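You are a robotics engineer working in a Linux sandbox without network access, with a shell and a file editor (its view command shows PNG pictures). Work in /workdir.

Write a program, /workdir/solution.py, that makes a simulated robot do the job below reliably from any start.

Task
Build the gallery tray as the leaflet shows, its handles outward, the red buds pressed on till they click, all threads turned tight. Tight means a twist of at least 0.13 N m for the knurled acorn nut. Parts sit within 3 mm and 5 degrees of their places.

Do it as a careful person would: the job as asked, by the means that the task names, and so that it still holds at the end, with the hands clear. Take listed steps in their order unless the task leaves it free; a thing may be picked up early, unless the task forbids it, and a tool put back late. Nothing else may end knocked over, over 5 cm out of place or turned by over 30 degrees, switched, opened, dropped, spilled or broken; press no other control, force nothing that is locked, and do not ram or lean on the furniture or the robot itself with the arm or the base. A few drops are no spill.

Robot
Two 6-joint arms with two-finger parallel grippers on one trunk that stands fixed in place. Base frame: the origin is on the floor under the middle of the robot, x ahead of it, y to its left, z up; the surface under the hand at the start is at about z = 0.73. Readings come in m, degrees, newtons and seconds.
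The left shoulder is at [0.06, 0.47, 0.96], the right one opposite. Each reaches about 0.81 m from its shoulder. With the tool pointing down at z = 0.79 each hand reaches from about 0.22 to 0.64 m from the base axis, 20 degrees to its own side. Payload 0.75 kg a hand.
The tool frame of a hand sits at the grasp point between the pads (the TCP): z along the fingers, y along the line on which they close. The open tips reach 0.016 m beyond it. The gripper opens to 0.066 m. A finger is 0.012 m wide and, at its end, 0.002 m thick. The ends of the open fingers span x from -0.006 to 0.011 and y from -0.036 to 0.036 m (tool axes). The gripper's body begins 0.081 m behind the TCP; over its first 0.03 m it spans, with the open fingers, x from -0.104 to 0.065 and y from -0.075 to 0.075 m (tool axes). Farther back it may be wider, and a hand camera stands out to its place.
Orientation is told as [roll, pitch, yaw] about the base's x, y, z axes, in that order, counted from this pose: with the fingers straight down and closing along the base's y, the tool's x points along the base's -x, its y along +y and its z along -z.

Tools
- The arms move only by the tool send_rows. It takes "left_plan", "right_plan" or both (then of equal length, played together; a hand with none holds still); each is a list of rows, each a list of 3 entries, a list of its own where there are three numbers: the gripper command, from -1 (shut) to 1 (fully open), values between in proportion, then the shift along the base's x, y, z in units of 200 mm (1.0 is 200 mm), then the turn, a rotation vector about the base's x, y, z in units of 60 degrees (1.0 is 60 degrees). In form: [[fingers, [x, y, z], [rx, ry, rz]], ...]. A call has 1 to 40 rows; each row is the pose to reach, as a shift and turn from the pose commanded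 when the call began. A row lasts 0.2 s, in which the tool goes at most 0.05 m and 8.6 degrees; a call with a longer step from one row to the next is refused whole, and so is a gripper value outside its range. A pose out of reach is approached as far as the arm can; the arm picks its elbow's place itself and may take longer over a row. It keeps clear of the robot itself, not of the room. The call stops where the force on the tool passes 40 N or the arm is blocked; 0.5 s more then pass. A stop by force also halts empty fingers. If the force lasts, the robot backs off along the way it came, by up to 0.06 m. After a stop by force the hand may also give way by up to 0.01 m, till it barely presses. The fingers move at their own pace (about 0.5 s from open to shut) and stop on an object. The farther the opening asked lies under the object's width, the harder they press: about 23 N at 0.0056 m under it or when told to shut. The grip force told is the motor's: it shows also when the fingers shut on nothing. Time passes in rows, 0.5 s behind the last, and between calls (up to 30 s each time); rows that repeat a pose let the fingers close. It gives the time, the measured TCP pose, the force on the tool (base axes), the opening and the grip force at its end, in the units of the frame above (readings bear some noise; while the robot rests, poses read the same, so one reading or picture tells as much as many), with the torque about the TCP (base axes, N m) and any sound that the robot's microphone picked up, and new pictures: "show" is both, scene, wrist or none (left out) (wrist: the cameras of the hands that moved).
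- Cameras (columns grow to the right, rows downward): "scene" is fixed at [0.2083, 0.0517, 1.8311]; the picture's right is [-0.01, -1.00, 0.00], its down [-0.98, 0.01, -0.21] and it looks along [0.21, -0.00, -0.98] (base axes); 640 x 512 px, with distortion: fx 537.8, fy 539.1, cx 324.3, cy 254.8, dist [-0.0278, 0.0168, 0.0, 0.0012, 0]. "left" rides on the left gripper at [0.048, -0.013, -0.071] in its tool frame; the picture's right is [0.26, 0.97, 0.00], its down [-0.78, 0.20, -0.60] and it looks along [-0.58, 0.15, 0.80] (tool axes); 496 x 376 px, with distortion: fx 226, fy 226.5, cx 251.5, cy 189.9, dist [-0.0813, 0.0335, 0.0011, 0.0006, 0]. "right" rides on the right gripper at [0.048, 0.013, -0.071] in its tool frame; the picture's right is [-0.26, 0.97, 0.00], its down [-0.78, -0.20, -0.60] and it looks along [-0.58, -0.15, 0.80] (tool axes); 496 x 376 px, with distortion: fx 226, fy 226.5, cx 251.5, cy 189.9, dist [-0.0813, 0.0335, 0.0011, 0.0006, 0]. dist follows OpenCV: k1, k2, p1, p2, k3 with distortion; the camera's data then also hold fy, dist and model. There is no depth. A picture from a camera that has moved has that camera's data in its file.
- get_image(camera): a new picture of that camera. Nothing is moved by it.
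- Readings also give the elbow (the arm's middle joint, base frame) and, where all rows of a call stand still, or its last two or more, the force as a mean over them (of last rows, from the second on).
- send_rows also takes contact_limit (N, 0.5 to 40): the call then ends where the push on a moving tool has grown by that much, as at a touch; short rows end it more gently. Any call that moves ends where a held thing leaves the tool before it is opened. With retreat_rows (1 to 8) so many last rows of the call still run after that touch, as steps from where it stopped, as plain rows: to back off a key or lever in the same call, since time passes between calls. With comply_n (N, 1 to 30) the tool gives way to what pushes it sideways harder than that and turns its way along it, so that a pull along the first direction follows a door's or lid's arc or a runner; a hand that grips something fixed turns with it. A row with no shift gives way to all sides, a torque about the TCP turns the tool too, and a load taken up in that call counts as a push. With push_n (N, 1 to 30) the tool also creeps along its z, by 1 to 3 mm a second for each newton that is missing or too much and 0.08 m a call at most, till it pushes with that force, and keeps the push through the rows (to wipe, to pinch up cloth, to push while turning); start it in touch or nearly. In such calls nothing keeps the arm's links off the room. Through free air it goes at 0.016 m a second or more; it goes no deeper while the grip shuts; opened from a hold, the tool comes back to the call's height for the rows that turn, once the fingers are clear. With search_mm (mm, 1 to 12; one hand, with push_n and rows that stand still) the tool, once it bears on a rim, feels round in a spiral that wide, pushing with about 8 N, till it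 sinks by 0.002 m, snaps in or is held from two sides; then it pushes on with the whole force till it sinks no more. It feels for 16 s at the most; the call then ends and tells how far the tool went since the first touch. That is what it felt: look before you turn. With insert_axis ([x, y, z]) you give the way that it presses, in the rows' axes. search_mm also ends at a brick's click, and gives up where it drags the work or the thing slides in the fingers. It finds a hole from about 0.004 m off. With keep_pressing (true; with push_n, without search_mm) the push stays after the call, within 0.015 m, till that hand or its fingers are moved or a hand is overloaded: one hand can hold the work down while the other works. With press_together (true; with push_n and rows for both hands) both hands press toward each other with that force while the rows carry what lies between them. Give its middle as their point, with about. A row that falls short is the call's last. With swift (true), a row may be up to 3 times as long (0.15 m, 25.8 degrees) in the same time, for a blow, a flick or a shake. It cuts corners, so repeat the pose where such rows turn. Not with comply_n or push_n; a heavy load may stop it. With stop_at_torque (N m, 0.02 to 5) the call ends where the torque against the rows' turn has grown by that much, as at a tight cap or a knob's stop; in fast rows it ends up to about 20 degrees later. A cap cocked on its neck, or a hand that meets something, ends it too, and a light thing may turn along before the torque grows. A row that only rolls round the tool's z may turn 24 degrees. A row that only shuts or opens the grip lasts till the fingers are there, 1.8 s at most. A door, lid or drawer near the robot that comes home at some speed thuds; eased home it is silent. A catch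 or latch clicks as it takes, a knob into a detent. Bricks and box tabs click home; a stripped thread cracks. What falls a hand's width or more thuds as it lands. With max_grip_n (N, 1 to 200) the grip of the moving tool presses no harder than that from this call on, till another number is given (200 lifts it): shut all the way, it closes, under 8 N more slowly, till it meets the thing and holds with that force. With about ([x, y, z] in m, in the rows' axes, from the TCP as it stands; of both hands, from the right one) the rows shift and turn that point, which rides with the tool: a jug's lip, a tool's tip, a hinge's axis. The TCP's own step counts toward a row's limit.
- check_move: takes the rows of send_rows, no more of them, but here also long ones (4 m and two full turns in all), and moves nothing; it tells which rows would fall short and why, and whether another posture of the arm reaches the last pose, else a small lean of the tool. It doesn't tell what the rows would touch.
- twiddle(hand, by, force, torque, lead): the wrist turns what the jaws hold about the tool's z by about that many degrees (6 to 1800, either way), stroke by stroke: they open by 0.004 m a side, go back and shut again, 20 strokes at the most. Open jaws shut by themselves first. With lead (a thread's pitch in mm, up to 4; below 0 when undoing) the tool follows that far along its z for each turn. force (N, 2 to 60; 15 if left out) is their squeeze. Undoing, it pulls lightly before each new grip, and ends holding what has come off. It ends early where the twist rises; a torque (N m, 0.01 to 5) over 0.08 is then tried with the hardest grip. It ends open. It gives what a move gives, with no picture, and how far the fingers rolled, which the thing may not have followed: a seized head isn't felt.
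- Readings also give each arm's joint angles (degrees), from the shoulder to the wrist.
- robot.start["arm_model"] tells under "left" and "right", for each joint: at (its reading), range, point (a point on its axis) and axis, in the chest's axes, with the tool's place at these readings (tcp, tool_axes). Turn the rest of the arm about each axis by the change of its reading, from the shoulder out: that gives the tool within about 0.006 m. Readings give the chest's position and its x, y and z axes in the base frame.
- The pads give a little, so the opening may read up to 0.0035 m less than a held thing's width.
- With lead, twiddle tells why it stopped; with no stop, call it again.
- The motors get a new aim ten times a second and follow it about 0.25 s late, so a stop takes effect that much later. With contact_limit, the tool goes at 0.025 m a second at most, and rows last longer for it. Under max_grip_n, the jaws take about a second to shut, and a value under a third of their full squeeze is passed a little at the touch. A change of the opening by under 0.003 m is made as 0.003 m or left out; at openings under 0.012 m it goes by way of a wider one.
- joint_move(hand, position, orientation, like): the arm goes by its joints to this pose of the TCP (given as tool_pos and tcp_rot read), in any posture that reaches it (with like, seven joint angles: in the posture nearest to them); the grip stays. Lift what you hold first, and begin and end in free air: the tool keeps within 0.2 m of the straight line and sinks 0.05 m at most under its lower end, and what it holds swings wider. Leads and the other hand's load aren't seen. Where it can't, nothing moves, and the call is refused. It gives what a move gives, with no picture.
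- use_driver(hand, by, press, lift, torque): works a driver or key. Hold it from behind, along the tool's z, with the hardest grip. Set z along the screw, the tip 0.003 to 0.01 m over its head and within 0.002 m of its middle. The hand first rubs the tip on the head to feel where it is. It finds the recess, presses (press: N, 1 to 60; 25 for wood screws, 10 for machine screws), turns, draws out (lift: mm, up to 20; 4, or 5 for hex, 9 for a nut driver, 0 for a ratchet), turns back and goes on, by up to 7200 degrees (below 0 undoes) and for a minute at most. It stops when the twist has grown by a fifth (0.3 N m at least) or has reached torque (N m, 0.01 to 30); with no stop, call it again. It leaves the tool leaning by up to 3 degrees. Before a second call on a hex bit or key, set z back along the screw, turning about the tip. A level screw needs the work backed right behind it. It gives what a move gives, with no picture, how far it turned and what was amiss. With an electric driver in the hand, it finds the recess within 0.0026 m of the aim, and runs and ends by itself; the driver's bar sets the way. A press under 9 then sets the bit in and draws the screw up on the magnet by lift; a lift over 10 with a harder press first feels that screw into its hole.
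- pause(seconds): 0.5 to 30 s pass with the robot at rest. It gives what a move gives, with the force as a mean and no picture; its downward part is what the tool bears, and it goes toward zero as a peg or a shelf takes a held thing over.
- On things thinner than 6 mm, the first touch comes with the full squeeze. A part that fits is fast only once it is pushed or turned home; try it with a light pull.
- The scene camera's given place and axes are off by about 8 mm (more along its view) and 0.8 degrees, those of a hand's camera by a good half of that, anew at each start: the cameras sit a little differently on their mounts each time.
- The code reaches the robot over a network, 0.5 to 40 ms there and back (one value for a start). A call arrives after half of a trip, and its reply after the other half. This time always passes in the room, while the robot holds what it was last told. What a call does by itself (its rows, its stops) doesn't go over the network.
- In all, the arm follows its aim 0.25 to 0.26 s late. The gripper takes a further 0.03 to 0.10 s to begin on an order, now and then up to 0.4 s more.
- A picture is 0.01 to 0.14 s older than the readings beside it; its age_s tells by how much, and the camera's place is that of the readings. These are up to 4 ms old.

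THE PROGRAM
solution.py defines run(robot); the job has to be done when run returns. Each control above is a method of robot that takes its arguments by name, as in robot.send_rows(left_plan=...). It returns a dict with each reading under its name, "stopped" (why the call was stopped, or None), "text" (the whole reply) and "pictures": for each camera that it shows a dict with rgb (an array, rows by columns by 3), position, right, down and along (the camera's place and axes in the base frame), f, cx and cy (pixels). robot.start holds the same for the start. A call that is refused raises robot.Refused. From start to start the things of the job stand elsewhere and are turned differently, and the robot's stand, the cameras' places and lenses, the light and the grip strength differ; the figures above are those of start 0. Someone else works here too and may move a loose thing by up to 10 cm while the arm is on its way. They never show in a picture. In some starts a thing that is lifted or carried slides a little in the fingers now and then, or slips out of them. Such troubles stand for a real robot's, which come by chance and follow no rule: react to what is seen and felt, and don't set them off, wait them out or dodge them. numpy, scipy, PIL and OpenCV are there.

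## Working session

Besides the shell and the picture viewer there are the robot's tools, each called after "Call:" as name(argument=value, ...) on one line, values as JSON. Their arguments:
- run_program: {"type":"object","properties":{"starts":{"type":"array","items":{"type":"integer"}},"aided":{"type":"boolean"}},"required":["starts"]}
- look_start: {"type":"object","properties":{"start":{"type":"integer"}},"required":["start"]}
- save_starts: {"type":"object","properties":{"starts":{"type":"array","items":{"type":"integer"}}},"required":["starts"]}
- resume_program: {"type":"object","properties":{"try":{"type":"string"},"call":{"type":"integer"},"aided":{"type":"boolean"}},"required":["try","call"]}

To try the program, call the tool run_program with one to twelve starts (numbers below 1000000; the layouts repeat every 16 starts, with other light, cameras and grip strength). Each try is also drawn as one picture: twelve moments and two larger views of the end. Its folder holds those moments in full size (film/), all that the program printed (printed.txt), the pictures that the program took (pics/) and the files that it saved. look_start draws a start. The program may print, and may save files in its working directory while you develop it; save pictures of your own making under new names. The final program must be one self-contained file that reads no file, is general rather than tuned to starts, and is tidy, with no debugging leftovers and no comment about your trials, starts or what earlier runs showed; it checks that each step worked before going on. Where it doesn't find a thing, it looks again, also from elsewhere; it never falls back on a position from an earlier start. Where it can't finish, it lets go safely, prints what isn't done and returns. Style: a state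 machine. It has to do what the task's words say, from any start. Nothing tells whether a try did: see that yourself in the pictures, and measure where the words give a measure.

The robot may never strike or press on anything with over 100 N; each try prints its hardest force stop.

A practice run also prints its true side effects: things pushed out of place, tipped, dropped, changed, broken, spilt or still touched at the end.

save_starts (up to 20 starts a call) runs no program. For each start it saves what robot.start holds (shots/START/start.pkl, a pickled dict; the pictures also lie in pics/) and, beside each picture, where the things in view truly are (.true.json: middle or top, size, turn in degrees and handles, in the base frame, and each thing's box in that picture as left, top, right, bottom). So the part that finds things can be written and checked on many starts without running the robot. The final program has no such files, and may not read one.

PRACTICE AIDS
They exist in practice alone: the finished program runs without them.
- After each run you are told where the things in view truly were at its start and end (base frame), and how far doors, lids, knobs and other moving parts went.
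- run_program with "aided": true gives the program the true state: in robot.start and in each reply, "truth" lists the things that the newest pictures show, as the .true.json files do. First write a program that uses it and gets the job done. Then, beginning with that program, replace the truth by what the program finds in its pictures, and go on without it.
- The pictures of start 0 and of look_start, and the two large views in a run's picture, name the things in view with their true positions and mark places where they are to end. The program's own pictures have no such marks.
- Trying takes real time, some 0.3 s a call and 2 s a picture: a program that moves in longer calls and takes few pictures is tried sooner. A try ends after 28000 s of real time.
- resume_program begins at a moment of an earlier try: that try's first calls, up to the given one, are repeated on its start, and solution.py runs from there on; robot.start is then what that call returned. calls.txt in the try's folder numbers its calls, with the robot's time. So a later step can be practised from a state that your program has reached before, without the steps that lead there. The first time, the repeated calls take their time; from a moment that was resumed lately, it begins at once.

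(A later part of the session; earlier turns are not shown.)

```bash
cd /workdir; head -c 2500 runs/049_start94/printed.txt | cut -c1-150; echo; cut -d' ' -f2- runs/049_start87/calls.txt | sed -n '55,100p' | tr '\n' ';'
```

```text
Setback in step "handle": stopped in row 10 (left hand): the held thing left the tool; the commanded pose is now the measured one.
Setback in step "handle": stopped in row 24 (left hand): the held thing left the tool; the commanded pose is now the measured one.
Setback in step "handle": stopped in row 8 (left hand): the force on the tool passed its limit at 40 N (the readings are from after the stop); the com
Setback in step "handle": stopped in row 9 (left hand): the force on the tool passed its limit at 40 N (the readings are from after the stop); the com
Setback in step "handle": stopped in row 5 (left hand): the force on the tool passed its limit at 40 N (the readings are from after the stop); the com
Setback in step "handle": stopped in row 5 (left hand): the force on the tool passed its limit at 44 N (the readings are from after the stop); the com
Setback in step "handle": stopped in row 5 (left hand): the force on the tool passed its limit at 49 N (the readings are from after the stop); the com
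Setback in step "handle": there is no way to take the handle.
Setback in step "handle": there is no way to take the handle.
Setback in step "handle": there is no way to take the handle.
Setback in step "handle": stopped in row 5 (left hand): the force on the tool passed its limit at 46 N (the readings are from after the stop); the com
Setback in step "handle": stopped in row 5 (left hand): the force on the tool passed its limit at 46 N (the readings are from after the stop); the com
Setback in step "handle": stopped in row 5 (left hand): the force on the tool passed its limit at 46 N (the readings are from after the stop); the com
Setback in step "handle": there is no way to take the handle.
Setback in step "handle": there is no way to take the handle.
Setback in step "handle": the arm fell short of its aim.
Setback in step "handle": stopped in row 5 (left hand): the force on the tool passed its limit at 49 N (the readings are from after the stop); the com
Setback in step "handle": there is no way to take the handle.
Setback in step "handle": stopped in row 5 (left hand): the force on the tool passed its limit at 40 N (the readings are from 

89.5 s send_rows;89.6 s get_image;91.2 s send_rows;92.2 s send_rows;93.5 s send_rows;94.4 s send_rows;95.1 s send_rows;96.2 s send_rows;99.5 s send_rows;100.4 s send_rows;102.3 s send_rows;103.0 s joint_move;105.0 s send_rows;105.0 s get_image;111.7 s send_rows;114.8 s send_rows;114.8 s get_image;116.3 s send_rows;117.2 s send_rows;118.2 s send_rows;119.5 s send_rows;120.4 s send_rows;121.1 s send_rows;122.0 s send_rows;125.2 s send_rows;126.1 s send_rows;128.1 s send_rows;128.8 s joint_move;131.3 s send_rows;131.3 s get_image;136.2 s send_rows;136.2 s get_image;137.6 s send_rows;138.6 s send_rows;139.5 s send_rows;140.6 s send_rows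;141.3 s send_rows;142.2 s send_rows;144.9 s send_rows;145.0 s get_image;147.5 s send_rows;148.8 s send_rows;149.7 s send_rows;151.0 s send_rows;151.8 s joint_move;155.5 s send_rows;
```

View /workdir/runs/049_start183/film.png

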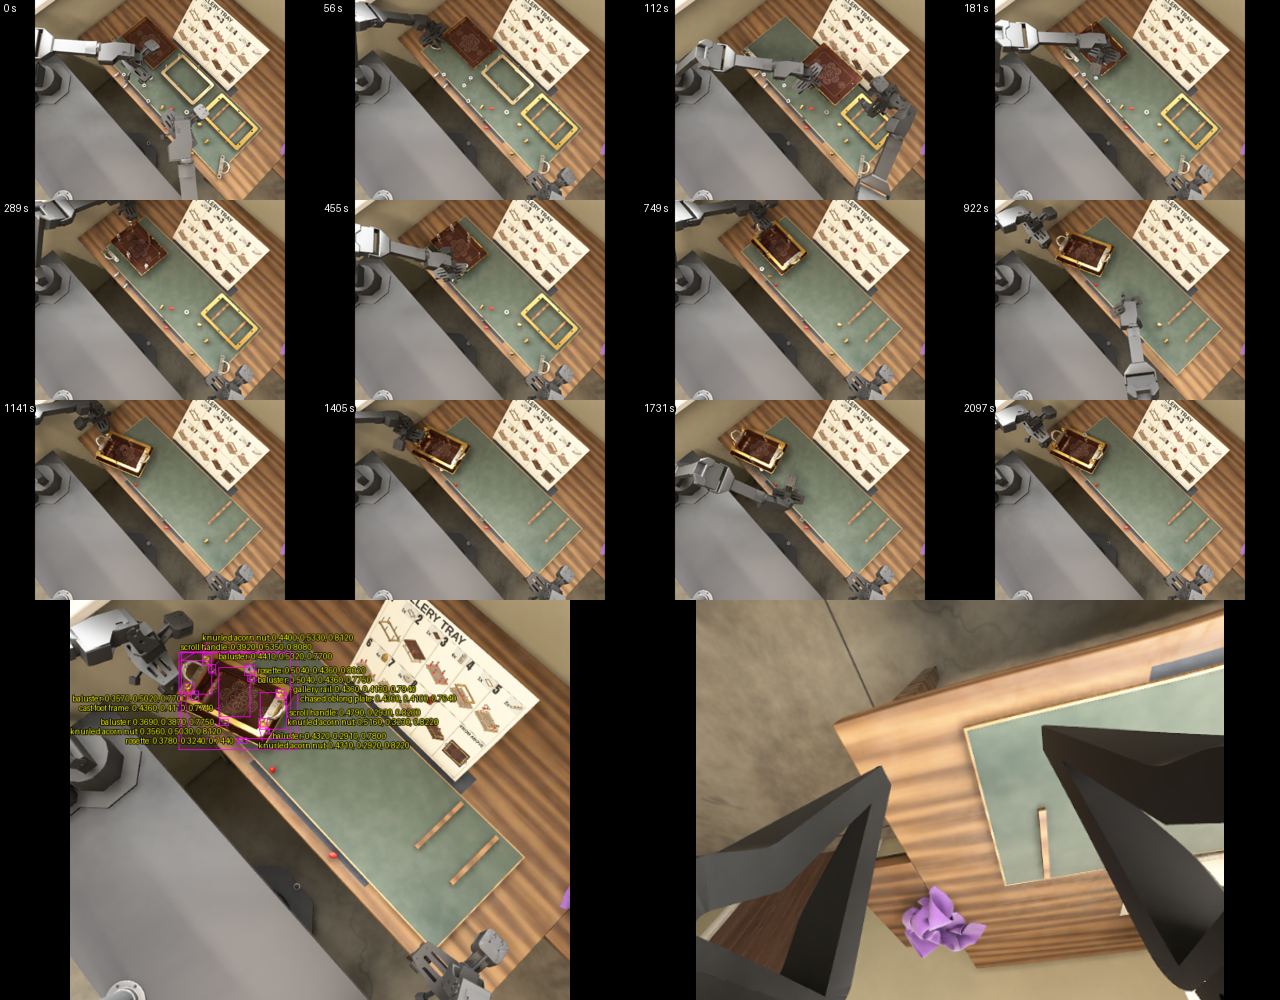

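View /workdir/runs/049_start98/film.png

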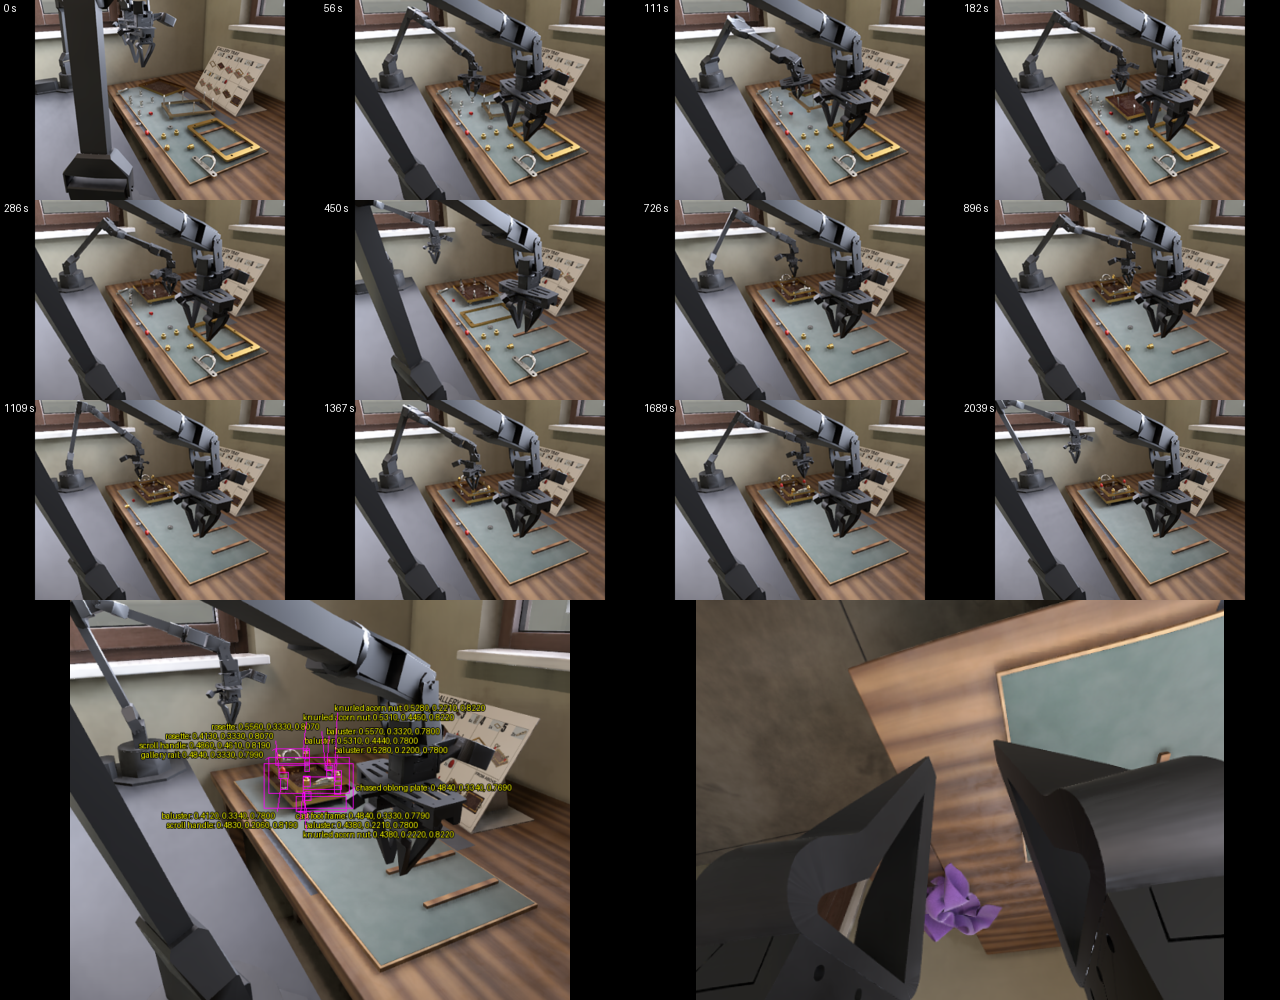

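```bash
cd /workdir; cat > pm.py <<'E'
"""montage of a clean run's pictures: pm.py run t0 t1 [step] [cols] [crop]"""
import sys,glob,cv2,json,numpy as np
d='runs/'+sys.argv[1];t0,t1=map(float,sys.argv[2:4]);step=int(sys.argv[4]) if len(sys.argv)>4 else 1;cols=int(sys.argv[5]) if len(sys.argv)>5 else 5
C=[l.split() for l in open(d+'/calls.txt') if 'get_image' in l]
F=sorted([f for f in glob.glob(d+'/pics/*.png') if not f.split('/')[-1].startswith('000')],key=lambda s:int(s.split('/')[-1].split('_')[0]))
print(len(C),len(F));T=[]
for c,f in list(x for x in zip(C,F) if t0<=float(x[0][1])<=t1)[::step]:
    im=cv2.imread(f);W=1500//cols
    if len(sys.argv)>6: im=im[60:260,130:380]
    im=cv2.resize(im,(W,W*im.shape[0]//im.shape[1]),interpolation=cv2.INTER_AREA if W<im.shape[1] else cv2.INTER_CUBIC);cv2.putText(im,f"{c[0]} {float(c[1]):.0f}s {f.split('/')[-1][:-4]}",(3,14),0,.45,(0,255,255),1);T.append(im)
while len(T)%cols:T.append(T[0]*0)
cv2.imwrite('v/m.png',np.vstack([np.hstack(T[i:i+cols]) for i in range(0,len(T),cols)]))
E
rm -f v/m.png; python pm.py 049_start98 1560 1760 1 6; awk '$2>1560 && $2<1740{printf "%s:%s%s ",$1,$2,substr($4,1,1)}' runs/049_start98/calls.txt
```

```text
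233 233
1066:1560.3s 1067:1560.3g 1068:1561.9s 1069:1561.9g 1070:1563.4s 1071:1564.9s 1072:1566.0s 1073:1567.0s 1074:1568.5s 1075:1570.2s 1076:1570.9s 1077:1571.8s 1078:1573.4s 1079:1573.4g 1080:1580.9s 1081:1580.9g 1082:1583.5s 1083:1584.9s 1084:1585.8s 1085:1586.9s 1086:1587.8s 1087:1588.7s 1088:1596.6s 1089:1596.6g 1090:1602.0s 1091:1602.0g 1092:1603.5s 1093:1604.9s 1094:1606.6s 1095:1607.5s 1096:1609.0s 1097:1609.0g 1098:1616.8s 1099:1616.8g 1100:1618.9s 1101:1619.8s 1102:1620.9s 1103:1621.8s 1104:1628.7s 1105:1631.4s 1106:1631.4g 1107:1632.6s 1108:1633.9s 1109:1635.5s 1110:1636.4s 1111:1637.9s 1112:1643.1s 1113:1643.1g 1114:1644.3s 1115:1645.6s 1116:1646.5s 1117:1647.5s 1118:1648.6s 1119:1649.5s 1120:1650.4s 1121:1655.0s 1122:1655.0g 1123:1656.7s 1124:1656.7g 1125:1658.2s 1126:1659.2s 1127:1660.7s 1128:1661.6s 1129:1662.5s 1130:1664.0s 1131:1665.7s 1132:1667.8s 1133:1668.6s 1134:1669.8s 1135:1671.3s 1136:1671.3g 1137:1672.6s 1138:1673.5s 1139:1674.5s 1140:1675.4s 1141:1676.9s 1142:1678.6s 1143:1680.9s 1144:1683.8s 1145:1685.1s 1146:1686.0s 1147:1687.6s 1148:1687.6g 1149:1689.1s 1150:1690.0s 1151:1691.5s 1152:1693.2s 1153:1695.6s 1154:1698.5s 1155:1700.0s 1156:1700.9s 1157:1702.4s 1158:1702.4g 1159:1704.0s 1160:1705.6s 1161:1707.3s 1162:1709.6s 1163:1712.5s 1164:1714.0s 1165:1715.0s 1166:1716.5s 1167:1716.5g 1168:1718.1s 1169:1719.0s 1170:1720.5s 1171:1722.2s 1172:1724.5s 1173:1727.5s 1174:1729.0s 1175:1729.9s 1176:1731.4s 1177:1731.4g 1178:1732.9s 1179:1733.8s 1180:1735.5s 1181:1737.3s 1182:1739.6s 
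```

View /workdir/v/m.png

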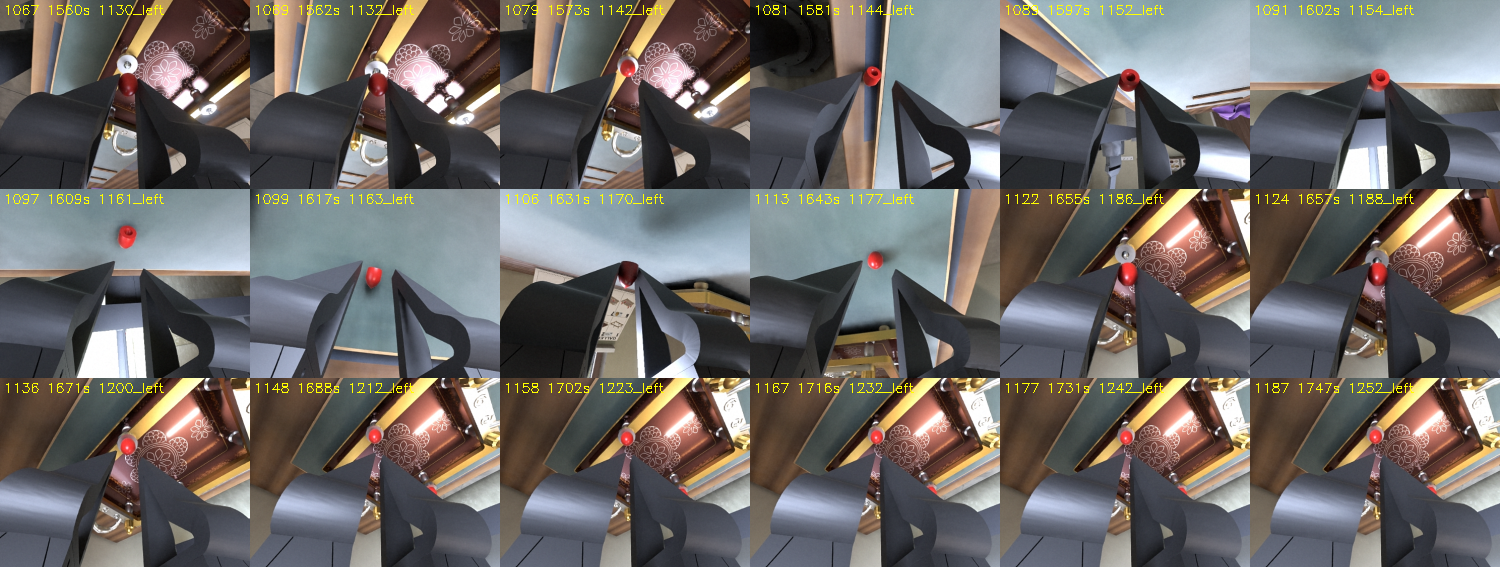

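```bash
cd /workdir; ls; cat src/g_work.py
```

```text
__pycache__
arm.py
base0.py
bd.py
buds.py
build.py
cfg.json
cm2.py
cm3.py
core.py
d1.py
d2.py
d3.py
dev.py
ds
dv.py
e1.py
e2.py
e3.py
e4.py
e5.py
ed.py
efit.py
endm.py
ev.py
ex.py
fg.py
fi.py
fing0.py
g0.py
hist.py
inj.py
j1.py
j2.py
j3.py
j4.py
kin.py
l1.py
l2.py
l3.py
l4.py
l5.py
lab.py
lab.sh
lay.py
mall.sh
mc.py
mdl.py
mk
mklay.py
mock.py
mont.py
nw.py
o1.py
o2.py
p1.py
pics
plan.py
pm.py
q1.py
q2.py
rp.py
rr.py
runs
sg.py
sg2.py
sg3.py
shots
shp.py
sl.py
sol_043.py
sol_049.py
solution.py
src
src.bak1
src.bak2
src.bak3
src_038
src_040
src_042
src_043
src_049
src_bak1
start0
stub.py
sv.py
t1.py
t10.py
t11.py
t12.py
t13.py
t2.py
t3.py
t4.py
t5.py
t6.py
t7.py
t8.py
t9.py
th.py
tl.py
train.py
trc
tru.py
tt
v
x1.py
x1run.py
xcm.py
xp.py


# ---------------------------------------------------------------- handling

DROOP_PER_MM = 5.6
CARRYING_PACE = {'frame': .012, 'plate': .02, 'rail': .024}


class Worker:
    """What the hands do: look, fetch, put down, drag and mount. The left hand builds; the right one helps."""

    def __init__(self, robot):
        self.robot, self.world, self.segmenter = robot, World(), Segmenter()
        self.left, self.right = (Hand(robot, self.world, side) for side in ('left', 'right'))
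        self.planner = Planner(self.world, self.left)
        self.views, self.parked, self.patches, self.unseen = [], set(), None, None
        self.subject, self.approach = None, None

    @property
    def frame(self):
        frames = self.world.known('frame')
        if not frames:
            raise Setback('the frame is not where it was')
        return frames[0]

    def blame(self):
        """Notes that the work on the last part went wrong, so that another part or another grip comes first."""
        if self.subject:
            self.subject.failures += 1
            self.subject.spurned += [] if self.approach is None else [self.approach]

    def take_view(self, hand):
        picture = self.robot.get_image(camera=hand.side)['pictures'][hand.side]
        hand.read_camera(picture)
        return View(hand, picture, self.segmenter(picture['rgb']))

    def take_in(self, view):
        fits = self.world.observe(view)
        near = np.linalg.norm(self.patches - view.eye, axis=1) < .31
        self.unseen &= ~(near & view.shows(self.patches, 15) & (view.label_at(view.project(self.patches)) != FINGER))
        self.views = self.views[-7:] + [view]
        return fits

    def look(self, hand, *watchers):
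        """Takes in a picture of each hand; what the first one holds may have slid since the last."""
        if hand.held:
            self.check_hold(hand)
            self.loosen_hold(hand, .3, (.5, .4, .15) if hand.held.kind in DROOP else (.4, 1, .4))
        return [self.take_in(self.take_view(each)) for each in (hand, *watchers)][0]

    def loosen_hold(self, hand, shift, turns):
        hand.held.loosen(doubt_about(hand.R, hand.held.p - hand.p - hand.R @ TIP, (shift, shift / 3, shift), turns))

    def check_hold(self, hand):
        if hand.opening < max(hand.hold - 5.5 * MM, .4 * hand.hold):
            raise Setback(f'the {hand.held.kind} slipped out of the fingers')

    def look_from(self, hand, pose):
        self.use(hand)
        if not hand.held:
            hand.set_grip(WIDE_OPEN)
        self.travel(hand, *pose)
        return self.look(hand)

    def survey(self):
        """Looks over the table with both hands, and learns the arms' errors from what they see."""
        views = []
        for hand in self.world.hands:
            hand.command(DOWN, np.array([.33, .04 - hand.sign * .3, .98]))
        for hand in (self.right, self.left):
            self.use(hand)
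            hand.set_grip(WIDE_OPEN)
            for x, y, z, yaw, pitch in ((.45, .1, .96, -25, 18), (.32, .06, .92, -20, 0), (.43, .22, .93, 5, 0),
                                        (.5, .24, .93, -80, 0), (.33, .36, .93, -5, 0), (.47, .36, .95, 65, 8)):
                R = rot_z(-hand.sign * yaw * DEG) @ rot_y(-pitch * DEG) @ DOWN
                hand.go((R, np.array([x, -hand.sign * y + .04, z]), .04, False))
                views.append(self.take_view(hand))
        with self.world.looking_back():
            if not self.world.calibrate(views):
                raise Setback('the mat is nowhere to be seen')
            self.patches = self.planner.mat_grid(*(BOARD + [.08, .06]), .025)
            self.unseen = np.ones(len(self.patches), bool)
            for view in views:
                self.take_in(view)

    def search(self, found, near, sight=-UP):
        """Looks at one unseen patch of the table after another, from near on, till found() holds."""
        while self.unseen.any() and not found():
            open_ = self.patches[self.unseen]
            first = open_[np.linalg.norm(open_ - near, axis=1).argmin()]
            target = open_[np.linalg.norm(open_ - first, axis=1) < .09].mean(0)
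            self.unseen &= np.linalg.norm(self.patches - first, axis=1) > .03
            for hand in sorted(self.world.hands, key=lambda h: norm(h.shoulder - target) + .1 * (h in self.parked)):
                pose = self.planner.viewpoint(hand, target, .23, self.skyline(), sight)
                if pose:
                    self.look_from(hand, pose)
                    with self.world.looking_back():
                        self.world.locate_missing(self.views, LARGE[:3])
                    break
        return found()

    def find(self, kind):
        """The loose parts of a kind; if none is known, the table is searched, twice over and from two sides."""
        for sight in (-UP, unit(np.array([-.4, .3, -1]))):
            if not self.world.loose(kind):
                self.unseen[:], self.views = True, []
                near = self.world.last_seen.get(kind, self.world.mat.p)
                self.search(lambda: bool(self.world.loose(kind)), near, sight)
        if not self.world.loose(kind):
            raise Stuck(f'no loose {kind} is to be found')
        return self.world.loose(kind)

    def skyline(self):
        """The height above which things can be carried."""
        tops = [t.cloud()[:, 2].max() for t in self.world.things if t.parent not in self.world.hands]
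        return max(tops + [MAT_TOP + (.035 if self.world.known('frame') else .08)]) + .018

    def cruising_height(self, hand, R):
        """The tool's height for passing over everything; a handle that is held by its end may swing down."""
        own = gripper_corners(WIDE_OPEN)
        if hand.held:
            own = np.r_[own, CLOUDS[hand.held.kind] @ hand.held.own_R.T + hand.held.own_p]
        depth = -(own @ R[2]).min()
        if hand.held and hand.held.kind == 'handle' and abs((hand.held.own_p - TIP) @ hand.held.own_R[:, 1]) > .025:
            depth = .1
        return self.skyline() + depth + .01 * hand.laden

    def close_to(self, hand, R, p, distance, angle):
        return norm((p - hand.p)[:2]) < distance and norm(turn_of(R @ hand.R.T)) < angle * DEG

    def travel(self, hand, R, p):
        """Goes up, over everything and down to a pose."""
        pace, legs = CARRYING_PACE.get(hand.held and hand.held.kind, .04), []
        if not self.close_to(hand, R, p, .022, 22):
            high = max(self.cruising_height(hand, hand.R), self.cruising_height(hand, R))
            for _ in range(2 * (pace < .04)):
                if hand.p[2] < high - 8 * MM:
                    hand.go((*hand.above(*hand.pose(), high), .5 * pace))
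                    self.check_hold(hand)
            if hand.held and hand.held.kind in MIDDLE and hand.held.middle[2] < MAT_TOP + .03:
                legs += [(hand.R, place, .5 * pace) for place in self.planner.way_in(hand)]
            start = legs[-1][1] if legs else hand.p
            if start[2] < high - 3 * MM:
                legs.append((*hand.above(hand.R, start, high), .75 * pace))
            legs.append((R, np.r_[p[:2], max(high, p[2])], pace, False))
        if not legs or legs[-1][1][2] > p[2]:
            legs.append((R, p, .65 * pace))
        hand.go(*legs)

    def park(self, hand):
        if hand not in self.parked:
            self.travel(hand, DOWN, np.array([.31, .04 - hand.sign * .42, .95]))
            self.parked.add(hand)

    def use(self, hand):
        self.park(self.left if hand is self.right else self.right)
        self.parked.discard(hand)

    def post_watcher(self):
        """Sets the right hand where it sees the frame slantwise, clear of the left one and of what that holds."""
        R, p = self.frame.pose()
        sweep = np.concatenate([p + footprint('plate') @ R.T + z * UP for z in (.08, .12, .16, .2)])
        sweep = np.r_[sweep, sweep[-len(sweep) // 2:] - [.13, 0, -.05], BODY_FACE @ self.left.R.T + self.left.p]
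        for distance in (.26, .3, .35, .4, .46):
            pose = self.planner.viewpoint(self.right, p + .06 * UP, distance, self.skyline(),
                                          unit(np.array([.35, .7, -.55])), sweep)
            if pose:
                self.right.set_grip(WIDE_OPEN)
                self.travel(self.right, *pose)
                self.parked.discard(self.right)
                return [self.right]
        return []

    def look_at(self, thing, count):
        """Looks at a thing, from another side for each count; returns its fit."""
        for hand in sorted(self.world.hands, key=lambda h: norm(h.shoulder - thing.p) + .2 * (h in self.parked)):
            pose = self.planner.viewpoint(hand, thing.middle, .18, self.skyline(), unit(level(2 * count) / 3 - UP))
            if pose:
                return self.look_from(hand, pose).get(thing)
        return None

    def look_again(self, thing, count):
        (thing.parent or thing).loosen(doubt(2, 2, 8, 8) if thing.kind in RADIUS else doubt(3, 3, 2, 1.5))
        return self.look_at(thing, count)

    def grasp(self, thing, hands, grips, goals):
        """Goes to a thing, looks at it from close by and shuts the fingers on it; returns thing, hand and grip."""
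        looked, misfits = None, 0
        for _ in range(7):
            plan = self.planner.best_pick(thing, hands, grips(thing), goals(thing))
            self.subject, self.approach = thing, plan and plan[2].R
            if not plan:
                self.look_again(thing, thing.failures)
                raise Setback(f'there is no way to take the {thing.kind}')
            _, hand, grip = plan
            cloud = thing.cloud()
            top = cloud[np.linalg.norm((cloud - grip.pad)[:, :2], axis=1) < .045, 2].max()
            above = grip.p + grip.entry + UP * max(.025, top + .012 - (grip.p + grip.R @ TIP)[2])
            hand.set_grip(grip.width)
            if hand is looked and self.close_to(hand, grip.R, above, 7 * MM, 17):
                break
            self.use(hand)
            self.travel(hand, grip.R, above)
            fit = self.look(hand).get(thing)
            looked, root = hand, thing.parent or thing
            if not root.lost and not (fit and fit.taken):
                misfits += 1
                fit = self.look_again(thing, misfits)
                if misfits > 2 or misfits > 1 and not (fit and fit.taken):
                    self.world.forget(root)
                looked = None
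            if root.lost:
                near = [t for t in self.world.loose(thing.kind) if norm(t.p - thing.p) < .04]
                if not near:
                    raise Setback(f'the {thing.kind} is not where it was')
                thing, looked = near[0], looked if misfits < 2 else hand
        else:
            raise Setback(f'the {thing.kind} cannot be made out')
        hand.settle(grip.R, np.r_[above[:2], min(above[2], hand.p[2])], 2 * MM, 1)
        hover = grip.p + UP * (2 if grip.entry.any() else 5) * MM
        hand.go(*((grip.R, place, .012) for place in [hover + grip.entry] * bool(grip.entry.any()) + [hover]))
        hand.settle(grip.R, hover, 3 * MM, 1)
        hand.line_up(((grip.pad - grip.p) @ grip.R)[None], grip.pad[None], (.7 if thing.kind == 'nut' else 1.1) * MM)
        height = grip.p[2] - 1.5 * MM * (thing.kind == 'plate')
        hand.sink(height, firmly=True)
        if hand.p[2] > height + 1.2 * MM or thing.kind == 'plate':
            hand.relax()
        hand.work_fingers(None)
        hand.hold = grip.hold
        if not max(grip.hold - 4.5 * MM, .45 * grip.hold) < hand.opening < grip.hold + 3.5 * MM:
            thing.loosen(doubt(3, 1, 5, 10) if thing.kind in RADIUS else doubt(3, 1, .5, 2))
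            hand.work_fingers(grip.width)
            hand.go((grip.R, hover + grip.entry, .008), touching=True)
            raise Setback(f'the fingers did not close on the {thing.kind}')
        return thing, hand, grip

    def pick(self, thing, hands, mounting, goals):
        """Takes a thing and lifts it; returns the hand that holds it."""
        thing, hand, grip = self.grasp(thing, hands, lambda t: self.planner.grips(t, mounting), goals)
        R, p = hand.pose()
        squared = swing(grip.closing, R[:, 1])
        pad = grip.pad - R[:, 1] * ((grip.pad - p) @ R[:, 1])
        pose = squared @ thing.R, pad + squared @ (thing.p - grip.pad)
        hand.held, hand.taken_from, hand.picked_at = thing, thing.pose(), (R, p)
        turns = (1, 3, 3) if thing.kind in RADIUS else (4 if thing.kind == 'plate' else 2.5, 2, 1)

        def hold(degrees):
            own_R, own_p = drooped(*pose, pad, degrees)
            own_R, own_p, lever = R.T @ own_R, (own_p - p) @ R, (own_p - pad) @ R
            spread = doubt_about(hand.R, hand.R @ lever, (.9, .25, .9), turns)
            thing.put(hand.R @ own_R, hand.p + hand.R @ own_p, spread, hand)

        expected = np.mean(DROOP.get(thing.kind, 0))
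        hold(expected)
        if thing.kind in DROOP:
            hand.change_load(True)
            relief = turn(unit(np.cross(UP, pose[1] - pad)) * (LEANS[thing.kind][0] - expected) * DEG)
            R, p = relief @ R, pad + relief @ (p - pad)
            nearer = self.planner.haul(hand, pose[1]) * (thing.kind == 'frame')
            if nearer.any():
                hand.go((R, p + .02 * UP, .006), (R, p + nearer + .032 * UP, .005), touching=True)
                self.loosen_hold(hand, .5, (2, 2, 6))
            hand.go((*hand.above(R, p + nearer, p[2] + .05), .006))
            if thing.kind == 'plate':
                hold(np.clip((hand.opening / MM - 2.3) * DROOP_PER_MM, 0, 26))
            self.look(hand)
            return hand
        if grip.entry.any():
            hand.go((R, p + 2 * MM * UP + grip.entry, .005), touching=True)
        shift = self.planner.way_out(hand)
        if shift.any():
            hand.go((R, hand.p + 1 * MM * UP + 1.2 * shift, .005), touching=True)
        return hand

    def let_go(self, hand, spare, rise):
        """Opens the fingers by spare, leaves the thing where it is and rises; from a handle, along the fingers."""
        thing, hand.held = hand.held, None
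        if thing:
            thing.put(*thing.pose(), doubt(1.5, 1.5, 4, 4) if thing.kind in RADIUS else doubt(2, 2.5, 1.5, 1))
        hand.work_fingers(min(hand.opening + spare, WIDE_OPEN))
        if thing and thing.kind in DROOP:
            hand.change_load(False)
        closing = hand.R[:, 1] * bool(thing and thing.kind == 'handle')
        clear = hand.p + rise * unit(UP - closing * closing[2])
        hand.go((*hand.above(hand.R, clear, clear[2]), .015))

    def place_for(self, hand, preference):
        """The tool's pose, the held thing's and the fingers' spare opening for putting it down; None if nowhere."""
        thing, obstacles = hand.held, self.planner.obstacles(hand.held)
        back = Goals(hand.taken_from[:1], hand.taken_from[1:], [0], spare=6 * MM)
        for goals in (self.planner.free_places(thing, preference), back):
            _, R, p, index = self.planner.best_goal(hand, thing.own_R, thing.own_p, hand.opening, goals, hand.joints,
                                                    obstacles)
            if R is not None:
                return R, p, goals.Rs[index], goals.ps[index], goals.spare
        return None

    def put_down(self, hand, preference):
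        thing, place = hand.held, None
        for attempt in range(4):
            place = self.place_for(hand, preference) or place
            if not place:
                raise Setback(f'there is no place for the {thing.kind}')
            R, p, resting_R, resting_p, spare = place
            if attempt and self.close_to(hand, R, p, .022, 22):
                break
            self.travel(hand, R, p + UP * (.04 if thing.kind in DROOP else .022))
            self.look(hand)
        hand.settle(R, np.r_[p[:2], hand.p[2]], 3 * MM, 1)
        hand.go((R, p + 4 * MM * UP, .01))
        hand.go((R, p - UP * {'frame': 12, 'plate': 7, 'rail': 5}.get(thing.kind, 2) * MM, .003), touching=True)
        self.check_hold(hand)
        middle = thing.middle
        self.let_go(hand, spare, .06 if thing.kind == 'frame' else .035)
        if thing.kind in RADIUS and abs(resting_R[2, 2]) > .8:
            thing.put(np.eye(3), np.r_[middle[:2], self.world.floor_at(middle)], doubt(2.5, .5, 2, 2))
        else:
            thing.put(resting_R, np.r_[thing.p[:2], resting_p[2]], doubt(3, 1, 3, 3))
            self.look(hand)

    def transfer(self, things, preference):
        """Moves the one of these things that is moved most easily to a better place, standing up if it can be.

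        If none can be taken, what lies right beside one is moved instead.
        """
        def goals(thing):
            return self.planner.free_places(thing, preference)

        def easiest(choice):
            hands, planner = self.world.hands, self.planner
            plans = [planner.best_pick(t, hands, planner.grips(t, False), goals(t)) for t in choice]
            costs = [(plan[0] if plan else 100) + t.failures for plan, t in zip(plans, choice)]
            return choice[np.argmin(costs)], any(plans)

        thing, possible = easiest(things)
        if not possible and thing.failures and self.planner.neighbours(thing):
            thing = easiest(self.planner.neighbours(thing))[0]
            preference = self.planner.handy(thing.kind)
        self.put_down(self.pick(thing, self.world.hands, False, goals), preference)

    def drag(self, plate, R, p):
        """Draws the frame, by the rim of the plate on it, to this pose."""
        frame, shift = self.frame, (p - self.frame.p) * [1, 1, 0]
        pinch = max(PINCHES['plate'], key=lambda entry: unit(plate.R @ (np.array(entry[0]) * [1, 1, 0])) @ shift)
        _, hand, _ = self.grasp(plate, [self.left], lambda t: self.planner.large_grips(t, [pinch], (0, 15, 30)),
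                                lambda t: None)
        turned = swing(frame.R[:, 0], R[:, 0] * np.sign(R[:, 0] @ frame.R[:, 0]))
        tool, start = turned @ hand.R, hand.p + 1.5 * MM * UP
        way = (p + turned @ (start - frame.p) - start) * [1, 1, 0]
        out = unit(turned @ plate.R @ (np.array(pinch[0]) * [1, 1, 0]))
        for part in (.4, .7, 1) if norm(way) > .08 else (1,):
            before = hand.p
            hand.go((tool, start + way - (1 - part) * out * (way @ out), .012), touching=True)
            origin = frame.p + (hand.p - before) * [1, 1, 0]
            frame.put(frame.R, origin, doubt_about(np.eye(3), origin - hand.p, (2, 2, .5), (.3, .3, 4)))
            self.look(hand)
            if hand.opening < 1 * MM or frame.lost:
                break
        hand.relax()
        self.let_go(hand, 10 * MM, .06)
        frame.loosen(doubt(2, .3, .2, 1.5))
        self.inspect(frame.p, 2)

    def inspect(self, target, count):
        """Looks down on a place on the tray from several sides."""
        for angle in (-100, 20, 140)[:count]:
            pose = self.planner.viewpoint(self.left, target + .03 * UP, .22, self.skyline(),
                                          unit(.4 * level(angle * DEG) - UP))
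            if pose:
                self.look_from(self.left, pose)

    def mount(self, seats):
        """Brings the part in the left hand over the studs of one of these seats and down on to it."""
        hand, thing, goals = self.left, self.left.held, self.planner.seat_goals(self.frame, seats)
        _, R, _, index = self.planner.best_goal(hand, thing.own_R, thing.own_p, hand.opening, goals, hand.joints,
                                                self.planner.obstacles(thing))
        if R is None:
            raise Setback(f'the {thing.kind} cannot be brought to its seat')
        fitting = Fitting(self, goals.seats[index], self.frame.R.T @ goals.Rs[index])
        if not fitting.engage():
            fitting.seat.failures += 1
            raise Setback(f'the {thing.kind} does not go on')
        hand.caught = True
        return fitting

    def attach(self, thing, seat):
        """From now on the thing rides on the frame."""
        frame = self.frame
        R = max((frame.R @ R for R in seat.turns), key=lambda R: R[:, 0] @ thing.R[:, 0])
        spread = doubt(.4, .3, *(1, 1) if thing.kind in RADIUS else (.1, .4 if thing.kind == 'handle' else .15))
        if thing.kind in LARGE:
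            frame.loosen(doubt(norm((frame.p + frame.R @ seat.p - thing.p)[:2]) / MM, 0, 0, .3))
        thing.put(R, frame.p + frame.R @ seat.p, spread, frame)
        seat.part, thing.failures = thing, 0

    def seated(self, thing, seat):
        """Whether a large part is seen to lie on its seat."""
        holes = (seat.holes @ thing.R.T + thing.p - self.frame.p) @ self.frame.R
        misses = [holes - seat.holes @ R.T - seat.p for R in seat.turns]
        return any((abs(miss + 2 * MM * UP) < np.array([6, 6, 7]) * MM).all() for miss in misses)

    def free_hands(self):
        """After a setback: puts down what is held, or lets go of it where it is, and rises."""
        for hand in self.world.hands:
            if hand in self.parked:
                continue
            thing = hand.held
            try:
                if thing and not hand.caught:
                    self.check_hold(hand)
                    hand.go((*hand.above(*hand.pose(), max(hand.p[2], self.cruising_height(hand, hand.R))), .012))
                    if thing.kind in RADIUS and not self.world.known('frame'):
                        self.find('frame')
                    self.put_down(hand, self.planner.handy(thing.kind))
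            except Setback:
                self.lower(hand)
            hand.caught = False
            self.let_go(hand, 7 * MM, np.clip(.9 - hand.p[2], .005, .07))

    def lower(self, hand):
        """Brings what the hand still holds down to whatever lies under it. What has fallen is forgotten, and what
        has turned in the fingers is taken back to where it was picked up."""
        thing = hand.held
        if not thing:
            return
        try:
            self.check_hold(hand)
            drop = (thing.cloud()[:, 2] - self.world.floor_at(thing.cloud())).min()
        except Setback:
            self.world.forget(thing)
            hand.held, (R, p) = None, hand.picked_at
            if thing.kind in DROOP:
                hand.change_load(False)
            if thing.kind != 'frame':
                if thing.kind in DROOP or hand.opening < 2 * MM or hand.caught:
                    return
                self.travel(hand, R, np.r_[p[:2], self.skyline() + .06])
            drop = hand.p[2] - p[2] - 3 * MM
        R, p = hand.pose()
        for depth in np.linspace(0, drop, int(max(drop, 0) / .01) + 2)[1:] if drop > 0 else ():
            hand.go((R, p - depth * UP, .006), touching=True)
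            if hand.p[2] - p[2] + depth > 6 * MM:
                break


class Fitting:
    """The left hand with a part over its seat. turn is the part's turn there, or the tool's with a round part."""

    def __init__(self, worker, seat, turn_):
        self.worker, self.hand, self.thing, self.seat, self.turn = worker, worker.left, worker.left.held, seat, turn_
        self.watchers, self.round = [], seat.kind in RADIUS

    def aim(self, gap):
        """The tool's pose with the part's underside this far (mm) above the studs' tops."""
        R, p = self.worker.frame.pose()
        tool = R @ self.turn if self.round else R @ self.turn @ self.thing.own_R.T
        if self.seat.kind in ('baluster', 'rosette'):
            axis = tool @ self.thing.own_R[:, 2]
            tool = turn(.7 * turn_of(swing(axis, R[:, 2] * np.sign(axis[2])))) @ tool
        return tool, p + R @ [*self.seat.p[:2], self.seat.top + gap * MM] - tool @ self.thing.own_p

    def tops(self):
        """The ends of the studs, one for each of the part's holes."""
        R, p = self.worker.frame.pose()
        studs = self.seat.holes @ self.turn.T + self.seat.p
        return p + np.c_[studs[:, :2], np.where(abs(studs[:, 0]) < .01, .0756, .078)] @ R.T

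    def gaps(self):
        """For each hole how far (mm) it lies above the end of its stud."""
        return (self.seat.holes @ self.thing.R.T + self.thing.p - self.tops())[:, 2] / MM

    def look(self):
        self.worker.look(self.hand, *self.watchers)

    def centre(self, gap, tolerance, beside=0):
        """Hovers this far (mm) above the studs, where the shoulder will bring the holes down on them, or beside."""
        R, p = self.aim(gap)
        self.hand.go((R, p + beside, .008))
        self.hand.settle(R, p + beside, 3 * MM, 2)
        self.hand.line_up(self.seat.holes @ self.thing.own_R.T + self.thing.own_p, self.tops() + beside, tolerance * MM)

    def sink(self, gap):
        self.hand.sink(self.aim(gap)[1][2])

    def engage(self):
        """Gets the part's holes over the studs' ends; returns whether it did."""
        for attempt in range(5):
            self.worker.travel(self.hand, *self.aim(28))
            if self.thing.kind in DROOP and not self.watchers:
                self.watchers = self.worker.post_watcher()
            self.look()
            for gap in (12,) if self.round else (20, 12, 7):
                self.hand.go((*self.aim(gap), .01))
                self.look()
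            if self.round and abs(self.thing.own_R[2, 2]) < np.cos(12 * DEG):
                raise Setback(f'the {self.thing.kind} has turned in the fingers')
            if (self.feel_in if self.seat.kind in ('nut', 'bud') else self.slip_on)(attempt):
                return True
            self.hand.go((self.hand.R, self.hand.p + .012 * UP, .008), touching=True)
            self.worker.loosen_hold(self.hand, .8, (2, 2, .5))
            self.worker.frame.loosen(doubt(.5, 0, 0, .2))
        return False

    def slip_on(self, attempt):
        """Lowers a part that the studs pass through; later attempts aim a little to one side after another."""
        beside = 1.1 * MM * level((90 * attempt + 45 * self.seat.failures) * DEG) * (attempt > 0)
        self.centre(4 if self.round else 5, .5 if self.round else .7, beside)
        self.sink(-7 if self.round else -9)
        for wiggled in (False, True):
            if wiggled:
                R, p = self.aim(0)
                self.hand.wiggle(R, p + beside, (2.6 + .3 * attempt) * MM, 7 * MM, 0 if self.round else .9 * DEG)
            if not self.round:
                self.worker.loosen_hold(self.hand, .5, (2, 1, .3))
                self.look()
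            if self.gaps().max() < (-3.8 if self.round else -2.5):
                return True
        return False

    def height(self):
        return self.hand.chain(self.hand.joints)[1][2] / MM

    def feel_in(self, attempt):
        """Lowers a cap: it is on when it clicks, or sinks deeper than where it bore on the stud beside its hole.

        A nut that sinks deeper than its thread would let it has slid off the stud.
        """
        self.centre(4, 1, self.aim(0)[0][:, 1] * 3.5 * MM * (-1) ** attempt)
        self.sink(-5)
        bearing, top = self.height(), self.gaps()[0]

        def on():
            return self.height() < bearing - 1.2 or self.seat.kind == 'bud' and self.hand.clicks > 0

        if not on():
            self.centre(top + 3.5, .4)
            self.sink(top - 6)
        if not on():
            self.hand.wiggle(*self.aim(0), (2.2 + .4 * attempt) * MM, 5 * MM)
        return on() and (self.seat.kind == 'bud' or self.height() > bearing - 5.3)

    def push_home(self):
        """Slides the part down the studs to its seat."""
        depth = (self.seat.p[2] - self.seat.top) / MM
        for gap in np.r_[np.linspace(self.gaps().mean(), depth + 4, 2 + int(-depth / 18))[1:], depth - 2.5]:
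            self.hand.go((*self.aim(gap), .007), touching=True)
            if self.gaps().min() > gap + 5.5:
                self.hand.wiggle(*self.aim(gap), 1.8 * MM, 7 * MM)
                if self.gaps().min() > gap + 7:
                    break
```

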